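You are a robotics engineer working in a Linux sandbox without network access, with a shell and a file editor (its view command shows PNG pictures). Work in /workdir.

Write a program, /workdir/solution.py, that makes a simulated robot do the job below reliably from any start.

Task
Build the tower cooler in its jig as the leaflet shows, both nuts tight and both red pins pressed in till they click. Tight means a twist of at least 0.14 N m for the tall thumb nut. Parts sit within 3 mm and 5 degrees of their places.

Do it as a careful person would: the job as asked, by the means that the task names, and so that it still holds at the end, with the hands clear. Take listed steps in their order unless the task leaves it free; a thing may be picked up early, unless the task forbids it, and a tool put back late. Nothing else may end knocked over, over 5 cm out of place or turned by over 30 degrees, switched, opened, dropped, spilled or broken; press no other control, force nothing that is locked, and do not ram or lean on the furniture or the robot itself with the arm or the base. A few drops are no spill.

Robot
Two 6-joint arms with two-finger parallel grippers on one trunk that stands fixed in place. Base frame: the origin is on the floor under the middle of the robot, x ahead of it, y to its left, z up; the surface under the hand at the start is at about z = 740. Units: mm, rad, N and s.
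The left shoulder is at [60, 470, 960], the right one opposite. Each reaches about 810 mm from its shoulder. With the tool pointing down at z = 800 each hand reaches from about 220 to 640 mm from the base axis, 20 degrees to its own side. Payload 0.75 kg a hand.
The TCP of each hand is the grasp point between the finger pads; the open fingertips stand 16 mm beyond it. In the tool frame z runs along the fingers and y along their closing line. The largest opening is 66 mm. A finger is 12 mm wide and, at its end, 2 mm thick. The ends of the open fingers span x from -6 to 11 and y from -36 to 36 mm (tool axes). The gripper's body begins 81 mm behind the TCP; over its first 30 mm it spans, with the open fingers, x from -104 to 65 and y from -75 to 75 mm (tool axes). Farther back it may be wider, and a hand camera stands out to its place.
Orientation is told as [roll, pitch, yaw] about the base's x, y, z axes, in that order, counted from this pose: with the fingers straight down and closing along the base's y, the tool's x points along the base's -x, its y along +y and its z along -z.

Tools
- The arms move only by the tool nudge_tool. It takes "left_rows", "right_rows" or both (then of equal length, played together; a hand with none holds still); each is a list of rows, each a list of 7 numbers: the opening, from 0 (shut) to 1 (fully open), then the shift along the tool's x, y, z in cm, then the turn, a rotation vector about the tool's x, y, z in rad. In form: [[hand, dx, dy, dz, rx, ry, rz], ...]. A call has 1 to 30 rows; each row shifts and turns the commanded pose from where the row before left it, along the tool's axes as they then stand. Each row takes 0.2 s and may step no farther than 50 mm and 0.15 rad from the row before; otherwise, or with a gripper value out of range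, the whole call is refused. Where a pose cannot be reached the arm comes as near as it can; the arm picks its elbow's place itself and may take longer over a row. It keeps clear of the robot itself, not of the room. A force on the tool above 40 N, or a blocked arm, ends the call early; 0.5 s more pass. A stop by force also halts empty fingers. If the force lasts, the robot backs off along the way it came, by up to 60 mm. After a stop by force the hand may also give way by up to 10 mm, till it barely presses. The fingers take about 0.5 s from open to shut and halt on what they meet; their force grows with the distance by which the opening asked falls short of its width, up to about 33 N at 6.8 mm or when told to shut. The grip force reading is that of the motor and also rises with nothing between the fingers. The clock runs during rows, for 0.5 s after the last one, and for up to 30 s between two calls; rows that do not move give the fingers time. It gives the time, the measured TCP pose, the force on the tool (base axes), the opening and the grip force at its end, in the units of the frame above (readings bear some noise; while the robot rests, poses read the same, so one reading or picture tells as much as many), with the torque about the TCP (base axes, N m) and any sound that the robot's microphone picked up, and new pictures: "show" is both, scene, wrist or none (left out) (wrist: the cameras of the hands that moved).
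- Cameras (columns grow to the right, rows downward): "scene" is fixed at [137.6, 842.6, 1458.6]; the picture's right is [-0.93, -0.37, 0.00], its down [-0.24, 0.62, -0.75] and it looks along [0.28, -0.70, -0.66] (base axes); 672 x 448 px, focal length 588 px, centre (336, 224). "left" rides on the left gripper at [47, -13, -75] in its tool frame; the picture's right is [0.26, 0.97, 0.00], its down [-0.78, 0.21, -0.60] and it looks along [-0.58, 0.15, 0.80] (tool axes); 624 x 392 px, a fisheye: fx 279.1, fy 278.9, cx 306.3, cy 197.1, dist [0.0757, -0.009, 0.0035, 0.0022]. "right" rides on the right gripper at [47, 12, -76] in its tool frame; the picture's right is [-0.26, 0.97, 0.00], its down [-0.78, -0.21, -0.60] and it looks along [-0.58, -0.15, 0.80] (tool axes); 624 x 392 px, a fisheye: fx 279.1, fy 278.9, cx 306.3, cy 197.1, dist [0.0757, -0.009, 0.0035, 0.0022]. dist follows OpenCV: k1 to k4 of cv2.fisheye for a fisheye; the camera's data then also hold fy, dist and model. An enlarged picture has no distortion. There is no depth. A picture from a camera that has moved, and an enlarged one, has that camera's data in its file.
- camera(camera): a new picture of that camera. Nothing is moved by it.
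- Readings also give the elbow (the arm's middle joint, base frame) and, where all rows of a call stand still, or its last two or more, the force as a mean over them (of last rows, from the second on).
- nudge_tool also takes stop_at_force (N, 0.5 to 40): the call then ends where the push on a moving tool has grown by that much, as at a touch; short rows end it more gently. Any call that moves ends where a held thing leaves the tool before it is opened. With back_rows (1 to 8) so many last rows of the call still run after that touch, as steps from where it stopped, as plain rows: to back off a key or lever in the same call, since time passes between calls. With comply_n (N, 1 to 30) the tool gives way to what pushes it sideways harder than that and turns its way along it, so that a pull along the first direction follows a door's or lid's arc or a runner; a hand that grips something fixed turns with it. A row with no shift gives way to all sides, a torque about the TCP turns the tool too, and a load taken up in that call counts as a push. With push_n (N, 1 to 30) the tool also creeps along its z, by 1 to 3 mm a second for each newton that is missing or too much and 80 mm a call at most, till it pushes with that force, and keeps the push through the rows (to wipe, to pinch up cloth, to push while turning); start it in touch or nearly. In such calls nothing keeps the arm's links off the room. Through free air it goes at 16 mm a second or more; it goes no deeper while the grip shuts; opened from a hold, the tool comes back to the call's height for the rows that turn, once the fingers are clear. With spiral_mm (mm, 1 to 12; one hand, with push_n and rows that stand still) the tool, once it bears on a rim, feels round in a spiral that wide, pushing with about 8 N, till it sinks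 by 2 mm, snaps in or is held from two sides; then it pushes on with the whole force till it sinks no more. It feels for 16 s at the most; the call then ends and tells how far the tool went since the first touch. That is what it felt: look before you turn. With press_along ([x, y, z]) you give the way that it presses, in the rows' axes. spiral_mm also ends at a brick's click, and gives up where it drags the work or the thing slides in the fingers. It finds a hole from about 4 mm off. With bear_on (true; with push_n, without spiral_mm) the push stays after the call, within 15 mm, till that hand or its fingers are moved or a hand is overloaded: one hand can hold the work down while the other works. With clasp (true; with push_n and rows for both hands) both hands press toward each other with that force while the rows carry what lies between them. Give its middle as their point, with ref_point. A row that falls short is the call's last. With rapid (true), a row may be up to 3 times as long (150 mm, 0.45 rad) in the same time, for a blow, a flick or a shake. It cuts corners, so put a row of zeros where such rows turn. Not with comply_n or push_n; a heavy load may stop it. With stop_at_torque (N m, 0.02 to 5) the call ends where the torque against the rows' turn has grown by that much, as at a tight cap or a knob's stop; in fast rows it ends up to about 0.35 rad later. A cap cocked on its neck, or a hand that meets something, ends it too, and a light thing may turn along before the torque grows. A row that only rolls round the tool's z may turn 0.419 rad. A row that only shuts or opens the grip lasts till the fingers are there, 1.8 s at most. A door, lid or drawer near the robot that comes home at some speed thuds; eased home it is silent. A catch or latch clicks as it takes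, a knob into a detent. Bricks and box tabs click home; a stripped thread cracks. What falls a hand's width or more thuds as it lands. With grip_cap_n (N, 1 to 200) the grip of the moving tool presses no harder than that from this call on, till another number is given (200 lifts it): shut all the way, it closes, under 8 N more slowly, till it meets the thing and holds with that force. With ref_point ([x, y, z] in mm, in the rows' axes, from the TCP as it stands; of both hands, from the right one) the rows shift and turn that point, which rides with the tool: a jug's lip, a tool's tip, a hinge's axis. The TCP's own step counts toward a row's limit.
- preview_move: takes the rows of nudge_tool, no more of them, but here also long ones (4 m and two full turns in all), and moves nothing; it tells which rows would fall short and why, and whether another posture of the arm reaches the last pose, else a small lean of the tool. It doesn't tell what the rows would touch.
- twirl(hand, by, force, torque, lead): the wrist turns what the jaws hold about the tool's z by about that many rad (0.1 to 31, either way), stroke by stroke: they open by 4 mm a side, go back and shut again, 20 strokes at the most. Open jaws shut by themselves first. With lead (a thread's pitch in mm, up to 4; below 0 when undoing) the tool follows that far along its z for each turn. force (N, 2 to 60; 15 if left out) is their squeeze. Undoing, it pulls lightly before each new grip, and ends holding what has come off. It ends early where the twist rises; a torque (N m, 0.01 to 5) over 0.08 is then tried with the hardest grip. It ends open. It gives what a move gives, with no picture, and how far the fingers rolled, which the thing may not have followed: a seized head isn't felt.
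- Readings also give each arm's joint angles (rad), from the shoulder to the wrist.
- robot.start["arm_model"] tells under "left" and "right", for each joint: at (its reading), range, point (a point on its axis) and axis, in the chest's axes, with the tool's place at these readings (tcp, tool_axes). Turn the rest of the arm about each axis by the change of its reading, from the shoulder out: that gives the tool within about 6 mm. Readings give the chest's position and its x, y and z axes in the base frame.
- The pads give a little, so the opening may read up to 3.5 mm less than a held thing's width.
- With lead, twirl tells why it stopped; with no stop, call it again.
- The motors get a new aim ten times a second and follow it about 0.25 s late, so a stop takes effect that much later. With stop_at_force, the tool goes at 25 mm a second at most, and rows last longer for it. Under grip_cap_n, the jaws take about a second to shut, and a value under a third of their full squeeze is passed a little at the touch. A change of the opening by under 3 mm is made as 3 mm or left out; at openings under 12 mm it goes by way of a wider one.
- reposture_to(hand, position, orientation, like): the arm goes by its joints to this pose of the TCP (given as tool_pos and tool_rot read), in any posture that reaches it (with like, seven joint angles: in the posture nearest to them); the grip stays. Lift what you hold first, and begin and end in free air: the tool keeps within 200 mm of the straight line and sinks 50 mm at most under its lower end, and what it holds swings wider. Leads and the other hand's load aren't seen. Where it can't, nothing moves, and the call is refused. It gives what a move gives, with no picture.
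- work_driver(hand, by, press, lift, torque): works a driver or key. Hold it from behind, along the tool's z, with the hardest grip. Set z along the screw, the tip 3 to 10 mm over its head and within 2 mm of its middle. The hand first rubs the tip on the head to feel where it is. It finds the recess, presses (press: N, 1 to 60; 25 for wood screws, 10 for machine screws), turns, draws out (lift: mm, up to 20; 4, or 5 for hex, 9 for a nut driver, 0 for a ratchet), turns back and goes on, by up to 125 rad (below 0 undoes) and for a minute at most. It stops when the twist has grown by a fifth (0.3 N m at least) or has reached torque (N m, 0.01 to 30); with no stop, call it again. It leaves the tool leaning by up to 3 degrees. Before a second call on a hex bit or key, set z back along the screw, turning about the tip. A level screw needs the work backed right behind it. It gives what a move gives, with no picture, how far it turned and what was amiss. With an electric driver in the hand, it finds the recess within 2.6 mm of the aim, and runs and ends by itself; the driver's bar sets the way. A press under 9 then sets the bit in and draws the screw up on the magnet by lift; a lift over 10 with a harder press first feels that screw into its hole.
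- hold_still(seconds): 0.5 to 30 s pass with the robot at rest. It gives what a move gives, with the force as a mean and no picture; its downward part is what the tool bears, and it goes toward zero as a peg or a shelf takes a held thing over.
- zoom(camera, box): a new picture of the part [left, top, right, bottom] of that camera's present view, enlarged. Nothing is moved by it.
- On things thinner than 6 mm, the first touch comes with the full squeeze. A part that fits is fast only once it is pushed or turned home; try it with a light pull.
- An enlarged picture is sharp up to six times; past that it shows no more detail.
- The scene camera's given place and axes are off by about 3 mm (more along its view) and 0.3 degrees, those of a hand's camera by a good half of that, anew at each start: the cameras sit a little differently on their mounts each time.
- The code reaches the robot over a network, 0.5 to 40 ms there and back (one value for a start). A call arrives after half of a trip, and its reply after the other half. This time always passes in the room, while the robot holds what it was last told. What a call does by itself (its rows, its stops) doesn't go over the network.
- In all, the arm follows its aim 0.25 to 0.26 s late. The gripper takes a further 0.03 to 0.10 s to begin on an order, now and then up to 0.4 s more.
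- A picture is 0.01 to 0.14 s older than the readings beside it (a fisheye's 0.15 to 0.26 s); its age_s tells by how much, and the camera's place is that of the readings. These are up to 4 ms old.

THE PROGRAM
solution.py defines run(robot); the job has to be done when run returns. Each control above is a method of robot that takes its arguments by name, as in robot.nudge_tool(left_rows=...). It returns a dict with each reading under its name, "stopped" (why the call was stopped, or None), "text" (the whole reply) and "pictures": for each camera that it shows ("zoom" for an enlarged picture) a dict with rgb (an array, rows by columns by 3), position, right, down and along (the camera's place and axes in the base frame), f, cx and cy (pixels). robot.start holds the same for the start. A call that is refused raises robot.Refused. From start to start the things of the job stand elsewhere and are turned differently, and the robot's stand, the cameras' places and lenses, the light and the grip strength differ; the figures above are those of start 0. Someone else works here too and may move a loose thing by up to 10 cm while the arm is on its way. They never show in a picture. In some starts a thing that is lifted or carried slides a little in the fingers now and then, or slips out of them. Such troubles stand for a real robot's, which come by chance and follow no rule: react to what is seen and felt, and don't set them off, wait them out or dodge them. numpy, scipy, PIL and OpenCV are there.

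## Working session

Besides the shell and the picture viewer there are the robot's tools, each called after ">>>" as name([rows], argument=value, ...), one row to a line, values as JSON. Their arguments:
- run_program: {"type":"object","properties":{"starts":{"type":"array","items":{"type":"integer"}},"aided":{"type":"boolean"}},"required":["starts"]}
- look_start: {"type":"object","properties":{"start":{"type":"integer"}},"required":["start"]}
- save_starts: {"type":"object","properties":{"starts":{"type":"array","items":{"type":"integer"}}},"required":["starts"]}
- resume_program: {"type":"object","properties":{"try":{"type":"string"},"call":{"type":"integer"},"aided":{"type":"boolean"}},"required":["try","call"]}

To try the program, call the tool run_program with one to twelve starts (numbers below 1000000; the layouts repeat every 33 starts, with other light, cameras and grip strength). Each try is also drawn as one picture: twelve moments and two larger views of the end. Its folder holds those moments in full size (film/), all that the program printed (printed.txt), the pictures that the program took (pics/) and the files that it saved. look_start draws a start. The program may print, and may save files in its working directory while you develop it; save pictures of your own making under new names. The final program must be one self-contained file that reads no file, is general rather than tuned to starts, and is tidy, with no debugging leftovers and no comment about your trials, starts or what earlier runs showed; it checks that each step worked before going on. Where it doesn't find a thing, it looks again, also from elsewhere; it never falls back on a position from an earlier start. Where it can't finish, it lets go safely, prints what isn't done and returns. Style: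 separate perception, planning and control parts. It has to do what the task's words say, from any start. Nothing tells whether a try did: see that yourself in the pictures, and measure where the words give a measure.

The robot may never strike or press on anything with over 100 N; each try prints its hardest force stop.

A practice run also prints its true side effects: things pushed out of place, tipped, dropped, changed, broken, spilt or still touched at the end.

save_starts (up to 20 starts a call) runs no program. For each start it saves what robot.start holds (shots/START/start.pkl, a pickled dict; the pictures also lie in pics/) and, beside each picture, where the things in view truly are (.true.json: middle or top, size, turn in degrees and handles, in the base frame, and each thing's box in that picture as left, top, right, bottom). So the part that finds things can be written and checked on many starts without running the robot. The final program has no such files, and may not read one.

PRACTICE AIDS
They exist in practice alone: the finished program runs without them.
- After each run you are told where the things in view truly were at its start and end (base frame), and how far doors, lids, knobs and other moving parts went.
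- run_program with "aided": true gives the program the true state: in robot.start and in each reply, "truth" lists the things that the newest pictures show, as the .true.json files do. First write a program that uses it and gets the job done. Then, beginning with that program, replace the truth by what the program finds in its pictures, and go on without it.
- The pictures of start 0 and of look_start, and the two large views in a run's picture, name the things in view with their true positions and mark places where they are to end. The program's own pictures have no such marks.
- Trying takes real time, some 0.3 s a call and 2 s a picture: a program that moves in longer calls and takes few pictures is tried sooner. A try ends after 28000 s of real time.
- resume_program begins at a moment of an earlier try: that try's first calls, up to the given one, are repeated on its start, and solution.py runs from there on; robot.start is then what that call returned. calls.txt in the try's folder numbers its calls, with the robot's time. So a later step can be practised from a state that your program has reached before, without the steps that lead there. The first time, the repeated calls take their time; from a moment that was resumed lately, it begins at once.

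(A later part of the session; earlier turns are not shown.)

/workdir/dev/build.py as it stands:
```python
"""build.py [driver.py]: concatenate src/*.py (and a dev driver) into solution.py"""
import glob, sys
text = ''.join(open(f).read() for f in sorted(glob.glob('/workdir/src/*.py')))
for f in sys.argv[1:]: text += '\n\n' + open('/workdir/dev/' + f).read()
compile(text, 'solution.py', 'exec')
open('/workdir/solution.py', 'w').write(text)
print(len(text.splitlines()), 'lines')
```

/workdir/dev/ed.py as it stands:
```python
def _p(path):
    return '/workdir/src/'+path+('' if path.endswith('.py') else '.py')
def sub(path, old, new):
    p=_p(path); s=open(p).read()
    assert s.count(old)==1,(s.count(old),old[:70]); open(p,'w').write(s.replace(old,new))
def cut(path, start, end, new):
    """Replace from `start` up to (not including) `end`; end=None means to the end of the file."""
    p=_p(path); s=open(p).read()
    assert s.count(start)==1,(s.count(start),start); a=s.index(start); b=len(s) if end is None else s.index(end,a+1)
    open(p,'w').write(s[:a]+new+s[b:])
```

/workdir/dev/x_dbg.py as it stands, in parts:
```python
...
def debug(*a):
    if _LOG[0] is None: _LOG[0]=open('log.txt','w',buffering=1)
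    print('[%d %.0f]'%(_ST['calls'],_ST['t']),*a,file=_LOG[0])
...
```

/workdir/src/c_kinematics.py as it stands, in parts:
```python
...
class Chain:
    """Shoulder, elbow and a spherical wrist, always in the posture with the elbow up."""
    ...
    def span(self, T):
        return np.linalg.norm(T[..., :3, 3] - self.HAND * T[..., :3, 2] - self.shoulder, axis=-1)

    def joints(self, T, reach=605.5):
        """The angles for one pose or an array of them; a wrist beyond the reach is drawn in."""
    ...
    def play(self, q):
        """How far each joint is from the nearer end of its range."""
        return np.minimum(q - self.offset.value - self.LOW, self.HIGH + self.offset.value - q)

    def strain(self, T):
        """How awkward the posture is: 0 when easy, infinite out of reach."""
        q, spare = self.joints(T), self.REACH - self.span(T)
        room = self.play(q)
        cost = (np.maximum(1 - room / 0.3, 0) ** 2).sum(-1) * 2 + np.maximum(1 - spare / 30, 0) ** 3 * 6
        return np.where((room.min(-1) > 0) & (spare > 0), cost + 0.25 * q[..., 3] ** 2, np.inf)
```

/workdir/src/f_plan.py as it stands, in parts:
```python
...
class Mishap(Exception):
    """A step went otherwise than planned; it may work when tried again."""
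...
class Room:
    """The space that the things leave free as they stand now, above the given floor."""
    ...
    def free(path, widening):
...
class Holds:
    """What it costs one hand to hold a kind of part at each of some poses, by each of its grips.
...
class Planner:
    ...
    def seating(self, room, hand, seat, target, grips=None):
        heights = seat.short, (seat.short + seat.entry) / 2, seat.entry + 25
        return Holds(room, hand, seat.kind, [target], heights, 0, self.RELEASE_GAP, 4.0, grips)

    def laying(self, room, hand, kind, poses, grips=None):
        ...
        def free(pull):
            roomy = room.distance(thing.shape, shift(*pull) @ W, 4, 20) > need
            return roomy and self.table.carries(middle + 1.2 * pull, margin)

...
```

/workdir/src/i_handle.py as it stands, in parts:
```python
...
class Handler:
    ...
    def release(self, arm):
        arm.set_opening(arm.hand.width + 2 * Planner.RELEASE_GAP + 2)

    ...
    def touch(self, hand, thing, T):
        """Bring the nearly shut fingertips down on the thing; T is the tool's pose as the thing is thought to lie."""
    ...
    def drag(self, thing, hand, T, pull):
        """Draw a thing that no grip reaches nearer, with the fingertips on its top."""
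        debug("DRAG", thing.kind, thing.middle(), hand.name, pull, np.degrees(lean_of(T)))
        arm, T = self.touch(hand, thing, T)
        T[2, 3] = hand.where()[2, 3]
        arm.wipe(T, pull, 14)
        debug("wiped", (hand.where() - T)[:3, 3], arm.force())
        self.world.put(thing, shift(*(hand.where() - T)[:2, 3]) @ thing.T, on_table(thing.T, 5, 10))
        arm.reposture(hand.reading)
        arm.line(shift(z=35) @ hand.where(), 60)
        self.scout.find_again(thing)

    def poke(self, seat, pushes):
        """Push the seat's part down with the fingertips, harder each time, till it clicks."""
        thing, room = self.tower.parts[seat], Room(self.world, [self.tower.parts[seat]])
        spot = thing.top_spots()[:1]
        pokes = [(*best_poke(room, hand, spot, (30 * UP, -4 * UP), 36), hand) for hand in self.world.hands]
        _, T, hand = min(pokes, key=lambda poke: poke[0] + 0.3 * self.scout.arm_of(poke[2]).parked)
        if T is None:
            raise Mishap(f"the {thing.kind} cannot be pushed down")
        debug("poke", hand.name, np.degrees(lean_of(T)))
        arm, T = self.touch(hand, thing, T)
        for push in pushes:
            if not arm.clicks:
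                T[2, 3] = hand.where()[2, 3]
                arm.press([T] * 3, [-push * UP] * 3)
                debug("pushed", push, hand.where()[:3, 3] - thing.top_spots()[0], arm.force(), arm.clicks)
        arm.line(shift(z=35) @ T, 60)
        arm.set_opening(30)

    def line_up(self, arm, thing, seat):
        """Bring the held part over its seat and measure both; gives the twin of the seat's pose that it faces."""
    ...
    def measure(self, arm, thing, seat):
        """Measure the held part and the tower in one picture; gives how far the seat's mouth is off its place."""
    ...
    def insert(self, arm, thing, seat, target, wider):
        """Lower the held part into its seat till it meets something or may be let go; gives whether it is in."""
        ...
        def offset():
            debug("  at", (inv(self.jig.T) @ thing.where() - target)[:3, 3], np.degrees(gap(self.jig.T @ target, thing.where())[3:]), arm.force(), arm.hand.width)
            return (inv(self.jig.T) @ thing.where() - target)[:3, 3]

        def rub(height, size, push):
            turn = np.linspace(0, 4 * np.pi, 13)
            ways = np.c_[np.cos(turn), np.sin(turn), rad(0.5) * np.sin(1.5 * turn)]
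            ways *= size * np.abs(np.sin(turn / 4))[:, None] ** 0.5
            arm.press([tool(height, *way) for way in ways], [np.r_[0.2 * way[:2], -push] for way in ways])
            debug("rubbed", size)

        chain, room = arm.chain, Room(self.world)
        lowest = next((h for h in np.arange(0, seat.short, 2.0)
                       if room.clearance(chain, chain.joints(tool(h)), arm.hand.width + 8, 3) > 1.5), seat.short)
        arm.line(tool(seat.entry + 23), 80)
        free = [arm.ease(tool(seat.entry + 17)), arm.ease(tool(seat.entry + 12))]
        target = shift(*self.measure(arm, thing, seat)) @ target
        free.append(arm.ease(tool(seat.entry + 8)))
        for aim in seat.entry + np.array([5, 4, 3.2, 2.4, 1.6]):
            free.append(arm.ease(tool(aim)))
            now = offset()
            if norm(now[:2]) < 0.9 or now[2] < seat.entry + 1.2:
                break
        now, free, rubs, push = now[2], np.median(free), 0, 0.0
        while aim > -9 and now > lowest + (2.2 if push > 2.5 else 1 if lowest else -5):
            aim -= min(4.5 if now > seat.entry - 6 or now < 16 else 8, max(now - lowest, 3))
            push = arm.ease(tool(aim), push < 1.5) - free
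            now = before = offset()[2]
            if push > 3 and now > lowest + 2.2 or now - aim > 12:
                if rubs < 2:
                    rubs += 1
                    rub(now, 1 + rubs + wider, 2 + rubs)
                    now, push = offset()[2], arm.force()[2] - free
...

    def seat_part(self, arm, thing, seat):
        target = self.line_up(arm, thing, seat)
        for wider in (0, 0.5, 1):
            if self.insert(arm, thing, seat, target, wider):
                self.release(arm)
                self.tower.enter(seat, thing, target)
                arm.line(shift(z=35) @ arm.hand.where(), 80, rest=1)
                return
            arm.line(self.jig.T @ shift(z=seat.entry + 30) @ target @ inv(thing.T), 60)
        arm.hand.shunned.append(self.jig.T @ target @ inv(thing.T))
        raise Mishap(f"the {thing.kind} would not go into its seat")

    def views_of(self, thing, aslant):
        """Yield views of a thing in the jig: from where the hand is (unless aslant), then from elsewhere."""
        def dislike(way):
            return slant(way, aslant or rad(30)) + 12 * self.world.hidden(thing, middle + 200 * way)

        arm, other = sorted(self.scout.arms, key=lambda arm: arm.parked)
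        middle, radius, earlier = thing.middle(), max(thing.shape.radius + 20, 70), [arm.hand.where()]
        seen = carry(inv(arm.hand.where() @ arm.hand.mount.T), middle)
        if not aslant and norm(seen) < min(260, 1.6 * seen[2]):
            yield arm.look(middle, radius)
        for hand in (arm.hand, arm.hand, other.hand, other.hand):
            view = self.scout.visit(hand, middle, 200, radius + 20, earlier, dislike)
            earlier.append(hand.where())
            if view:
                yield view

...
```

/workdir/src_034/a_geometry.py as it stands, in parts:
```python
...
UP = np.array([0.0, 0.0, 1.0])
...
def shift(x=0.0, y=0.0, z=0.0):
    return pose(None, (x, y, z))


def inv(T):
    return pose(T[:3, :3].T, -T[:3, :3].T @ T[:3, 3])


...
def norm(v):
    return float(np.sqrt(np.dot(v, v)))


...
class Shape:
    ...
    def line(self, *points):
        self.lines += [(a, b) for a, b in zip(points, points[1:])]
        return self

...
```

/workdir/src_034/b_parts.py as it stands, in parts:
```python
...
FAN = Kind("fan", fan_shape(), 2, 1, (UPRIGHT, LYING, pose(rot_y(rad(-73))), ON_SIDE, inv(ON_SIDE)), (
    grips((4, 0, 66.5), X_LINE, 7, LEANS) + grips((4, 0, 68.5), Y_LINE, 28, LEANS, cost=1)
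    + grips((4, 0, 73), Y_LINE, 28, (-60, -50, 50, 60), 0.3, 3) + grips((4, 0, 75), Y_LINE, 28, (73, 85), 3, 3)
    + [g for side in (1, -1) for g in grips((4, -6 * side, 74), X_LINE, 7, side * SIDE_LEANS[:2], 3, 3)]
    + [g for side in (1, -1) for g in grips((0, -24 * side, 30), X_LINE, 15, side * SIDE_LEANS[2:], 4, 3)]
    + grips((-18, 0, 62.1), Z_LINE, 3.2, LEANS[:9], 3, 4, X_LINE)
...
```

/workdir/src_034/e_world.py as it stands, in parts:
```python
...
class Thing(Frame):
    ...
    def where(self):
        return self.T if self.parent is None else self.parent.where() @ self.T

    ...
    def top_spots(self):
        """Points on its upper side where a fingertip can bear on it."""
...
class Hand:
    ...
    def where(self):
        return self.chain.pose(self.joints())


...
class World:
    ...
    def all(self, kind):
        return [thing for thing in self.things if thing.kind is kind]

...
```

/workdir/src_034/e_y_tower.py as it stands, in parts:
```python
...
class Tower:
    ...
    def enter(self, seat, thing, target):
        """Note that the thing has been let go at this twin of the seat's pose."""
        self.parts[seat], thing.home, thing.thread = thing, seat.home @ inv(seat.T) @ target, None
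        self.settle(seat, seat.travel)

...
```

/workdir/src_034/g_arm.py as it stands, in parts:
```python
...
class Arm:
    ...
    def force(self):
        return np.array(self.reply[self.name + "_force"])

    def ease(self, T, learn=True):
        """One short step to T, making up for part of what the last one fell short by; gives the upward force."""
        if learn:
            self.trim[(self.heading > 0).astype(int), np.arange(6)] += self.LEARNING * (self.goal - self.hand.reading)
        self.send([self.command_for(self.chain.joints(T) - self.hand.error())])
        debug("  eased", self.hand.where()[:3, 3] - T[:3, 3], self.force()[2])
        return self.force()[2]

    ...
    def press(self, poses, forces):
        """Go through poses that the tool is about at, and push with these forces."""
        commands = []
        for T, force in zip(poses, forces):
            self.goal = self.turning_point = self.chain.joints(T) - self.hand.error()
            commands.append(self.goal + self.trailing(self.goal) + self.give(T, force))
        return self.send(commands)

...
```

```bash
cd /workdir; cp -r src src_035; cat > /tmp/e.py <<'E'
from ed import *
sub('c_kinematics','''    def strain(self, T):''','''    def reaches(self, T):
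        """Whether the arm gets to the pose, if only just."""
        return self.span(T) < self.REACH + 3 and self.play(self.joints(T)).min() > -0.02

    def strain(self, T):''')
cut('i_handle','''        arm.line(tool(seat.entry + 23), 80)''','''        now, free, rubs, push =''','''        arm.line(tool(seat.entry + 23), 80)
        for aim in seat.entry + np.array([17, 12, 8, 5, 4, 3.2, 2.4, 1.6]):
            free.append(arm.ease(tool(aim)))
            now = offset()
            if free[-1] > 8 and now[2] > aim + 4:
                return False
            if len(free) == 2:
                target = shift(*self.measure(arm, thing, seat)) @ target
            if len(free) > 3 and (norm(now[:2]) < 0.9 or now[2] < seat.entry + 1.2):
                break
''')
sub('i_handle','''        chain, room = arm.chain, Room(self.world)
        lowest''','''        chain, room, free = arm.chain, Room(self.world), []
        lowest''')
cut('i_handle','''    def seat_part(self''','''    def views_of''','''    def seat_part(self, arm, thing, seat):
        def tool(height, aside=0.0):
            return self.jig.T @ shift(aside, 0, height) @ target @ inv(thing.T)

        target = self.line_up(arm, thing, seat)
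        for wider in (0, 0.5, 1):
            if not all(arm.chain.reaches(tool(height)) for height in (seat.short, seat.entry + 17)):
                break
            if self.insert(arm, thing, seat, target, wider):
                self.release(arm)
                self.tower.enter(seat, thing, target)
                arm.line(shift(z=35) @ arm.hand.where(), 80, rest=1)
                return
            arm.line(tool(seat.entry + 30, seat.aside), 60)
        arm.hand.shunned.append(tool(0))
        raise Mishap(f"the {thing.kind} would not go into its seat")

''')
sub('f_plan','''        heights = seat.short, (seat.short + seat.entry) / 2, seat.entry + 25
        return Holds(room, hand, seat.kind, [target], heights, 0, self.RELEASE_GAP, 4.0, grips)
''','''        """A fan is best held by its faces, so that its foot cannot swing into the fins."""
        heights = seat.short, (seat.short + seat.entry) / 2, seat.entry + 25
        holds = Holds(room, hand, seat.kind, [target], heights, 0, self.RELEASE_GAP, 4.0, grips)
        holds.cost += 10 * (seat.kind is FAN) * np.abs([[grip.T[1, 1]] for grip in holds.grips])
        return holds
''')
cut('i_handle','''        arm, T = self.touch(hand, thing, T)
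        for push in pushes:''','''        arm.line(shift(z=35) @ T, 60)''','''        arm, T = self.touch(hand, thing, T)
        aim, drift = T[:2, 3].copy(), np.zeros(2)
        for push in pushes:
            if not arm.clicks and norm(drift) < 4:
                T[:3, 3] = *(T[:2, 3] - drift), hand.where()[2, 3]
                arm.press([T] * 3, [-push * UP] * 3)
                drift = hand.where()[:2, 3] - aim
                debug("pushed", push, hand.where()[:3, 3] - thing.top_spots()[0], arm.force(), arm.clicks, drift)
''')
E
cd dev; PYTHONPATH=. python3 /tmp/e.py; cd ..; python3 dev/build.py x_dbg.py x_run1.py; grep -n "CHECKPOINT 1[5-9]\|poke\|TROUBLE" runs/035_start115/log.txt runs/035_start105/log.txt; cat resume.txt; cat dev/x_run1.py 2>/dev/null || ls dev
```

```text
3251 lines
runs/035_start115/log.txt:193:[165 199] TROUBLE Misplaced('the bridge is not where it was') 
runs/035_start115/log.txt:1208:[1006 1318] CHECKPOINT 15 call 1006 cpu 128 wall 2102
runs/035_start115/log.txt:1244:[1035 1351] CHECKPOINT 16 call 1035 cpu 130 wall 2182
runs/035_start115/log.txt:1282:[1064 1381] CHECKPOINT 17 call 1064 cpu 133 wall 2263
runs/035_start115/log.txt:1325:[1095 1421] poke right 32.0
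runs/035_start115/log.txt:1342:[1113 1439] TROUBLE Mishap('the pin has not clicked') 
runs/035_start115/log.txt:1345:[1116 1441] poke right 32.0
runs/035_start115/log.txt:1359:[1130 1451] CHECKPOINT 18 call 1130 cpu 138 wall 2513
runs/035_start115/log.txt:1436:[1183 1526] TROUBLE Mishap('the red pin would not go into its seat') 
runs/035_start115/log.txt:1495:[1241 1617] poke left 24.000000000000004
runs/035_start115/log.txt:1509:[1256 1634] TROUBLE Mishap('the pin has not clicked') 
runs/035_start115/log.txt:1512:[1259 1636] poke left 24.000000000000004
runs/035_start115/log.txt:1525:[1272 1645] CHECKPOINT 19 call 1272 cpu 170 wall 3180
runs/035_start105/log.txt:981:[808 1099] CHECKPOINT 15 call 808 cpu 101 wall 1660
runs/035_start105/log.txt:1013:[836 1134] CHECKPOINT 16 call 836 cpu 103 wall 1726
runs/035_start105/log.txt:1047:[864 1167] CHECKPOINT 17 call 864 cpu 105 wall 1788
runs/035_start105/log.txt:1088:[893 1207] poke right 24.000000000000004
runs/035_start105/log.txt:1102:[908 1222] TROUBLE Mishap('the pin has not clicked') 
runs/035_start105/log.txt:1105:[911 1224] poke right 24.000000000000004
runs/035_start105/log.txt:1119:[925 1236] CHECKPOINT 18 call 925 cpu 110 wall 2048
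runs/035_start105/log.txt:1163:[956 1274] CHECKPOINT 19 call 956 cpu 114 wall 2213
/workdir/runs/026_start16/ck_05.pkl
def run(robot):
    robot=Spy(robot); job,fresh=begin(robot)
    try:
        if fresh:
            job.prepare()
            for h in job.world.hands: debug(h.name,np.degrees(h.offset.value),show(gap(h.given_mount,h.mount.T)))
        while job.to_do:
            checkpoint(job)
            job.advance()
            peek(job,'done',job.tower.jig.T[:3,3]+(0,0,70),110)
        checkpoint(job)
    except Exception as e:
        debug(traceback.format_exc()); print(repr(e), 'at step', 19-len(job.to_do))
    try: job.withdraw()
    except Exception as e: debug(traceback.format_exc()); print(repr(e))
    finish()
```

```bash
cd /workdir; cat dev/lib.py | head -30; (timeout 550 python3 dev/t18.py 035:99:15 035:100:15 035:102:15 035:105:15 035:106:15 035:111:15 034:69:15 034:68:15 034:70:15 034:71:15 &  timeout 550 python3 dev/t18.py 035:112:15 035:113:15 035:115:15 035:118:15 035:140:15 035:206:15 034:73:15 034:81:15 034:82:15; wait) 2>&1 | grep -v "^\[" | cut -c1-200
```

```text
import glob, os, pickle, sys, time
os.environ['OPENBLAS_NUM_THREADS']='1'
for _f in sorted(glob.glob(os.environ.get('SRC','/workdir/src')+'/*.py')): exec(compile(open(_f).read(),_f,'exec'))
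np.set_printoptions(precision=2,suppress=True,linewidth=200)
def mont(ims,n,fn,scale=1):
    H=max(i.shape[0] for i in ims); W=max(i.shape[1] for i in ims)
    ims=[np.pad(i,((0,H-i.shape[0]),(0,W-i.shape[1]),(0,0))) for i in ims]
    while len(ims)%n: ims.append(ims[0]*0)
    m=np.vstack([np.hstack(ims[i:i+n]) for i in range(0,len(ims),n)])
    if scale!=1: m=cv2.resize(m,None,fx=scale,fy=scale,interpolation=cv2.INTER_AREA if scale<1 else cv2.INTER_CUBIC)
    cv2.imwrite(fn,m[...,::-1])
def gam(im,g=0.6): return (255*(im/255.)**g).astype('u1')
def campose(p): 
    R=np.array([p['right'],p['down'],p['along']]).T; u,_,v=np.linalg.svd(R); return pose(u@v,p['position'])
def draw(im,view,shape,T,others=(),col=(255,0,255),k=1):
    P,uv,n=edge_samples(view,shape,T,others,count=1500,pitch=4/k)
    for u in (uv+.5)*k-.5:
        x,y=int(round(u[0])),int(round(u[1])); im[y,x]=col
    return im
def load5(s): return pickle.load(open(f'/workdir/runs/005_start{s}/data.pkl','rb'))
DEBUG=[0]
def debug(*a):
    if DEBUG[0]: print(*a)
def mkview(world,rec):
    tag,h,reading,width,pic=rec[:5]
    hand=[x for x in world.hands if x.name==h][0]
    v=View(pic,None); v.hand,v.reading=hand,reading
    v.screens=[(shape,inv(hand.mount.T)@T,2.0) for shape,T in fingers_at(width)]
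    world.aim_view(v); return v
def overlay(world,v,things=None):
035:99:15 .r... 0s
035:112:15 ...r. 4s
035:113:15 .... 0s
035:100:15 .r..r. 7s
035:102:15 .r... 0s
035:105:15 .... 0s
035:106:15 .... 0s
035:115:15 .... 10s
035:111:15 ...r. 9s
034:69:15 .r... 0s
034:68:15 .g(fan 754,-404 by -48,-12)..r. 5s
035:118:15 ...r. 10s
035:140:15 ...r. 4s
034:70:15 ..r.r. 8s
035:206:15 ...r. 3s
034:71:15 r.... 0s
034:73:15 .... 0s
034:81:15 ..r.r. 9s
034:82:15 .... 8s
```

```bash
cd /workdir; rm -f resume.txt; python3 dev/build.py x_dbg.py x_run1.py; python3 dev/names.py
grep -n "resume" dev/x_dbg.py src/x_dbg.py 2>/dev/null
```

```text
3251 lines
once: ['__getattr__', '__repr__', 'persistent_id', 'persistent_load', 'reducer_override']
attr? ['append', 'min']
dev/x_dbg.py:70:    """A fresh job, or the one named in resume.txt when the robot's clock has run."""
dev/x_dbg.py:72:        job=load_state(open('/workdir/resume.txt').read().strip(),robot); debug('RESUMED',len(job.to_do)); upgrade(job)
dev/x_dbg.py:74:        if not hasattr(job,'scene_lens'): job.scene_lens=pickle.load(open('/workdir/shots/%s/start.pkl'%open('/workdir/resume.txt').read().split('start')[1].split('/')[0],'rb'))['pictures']['scene']
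```

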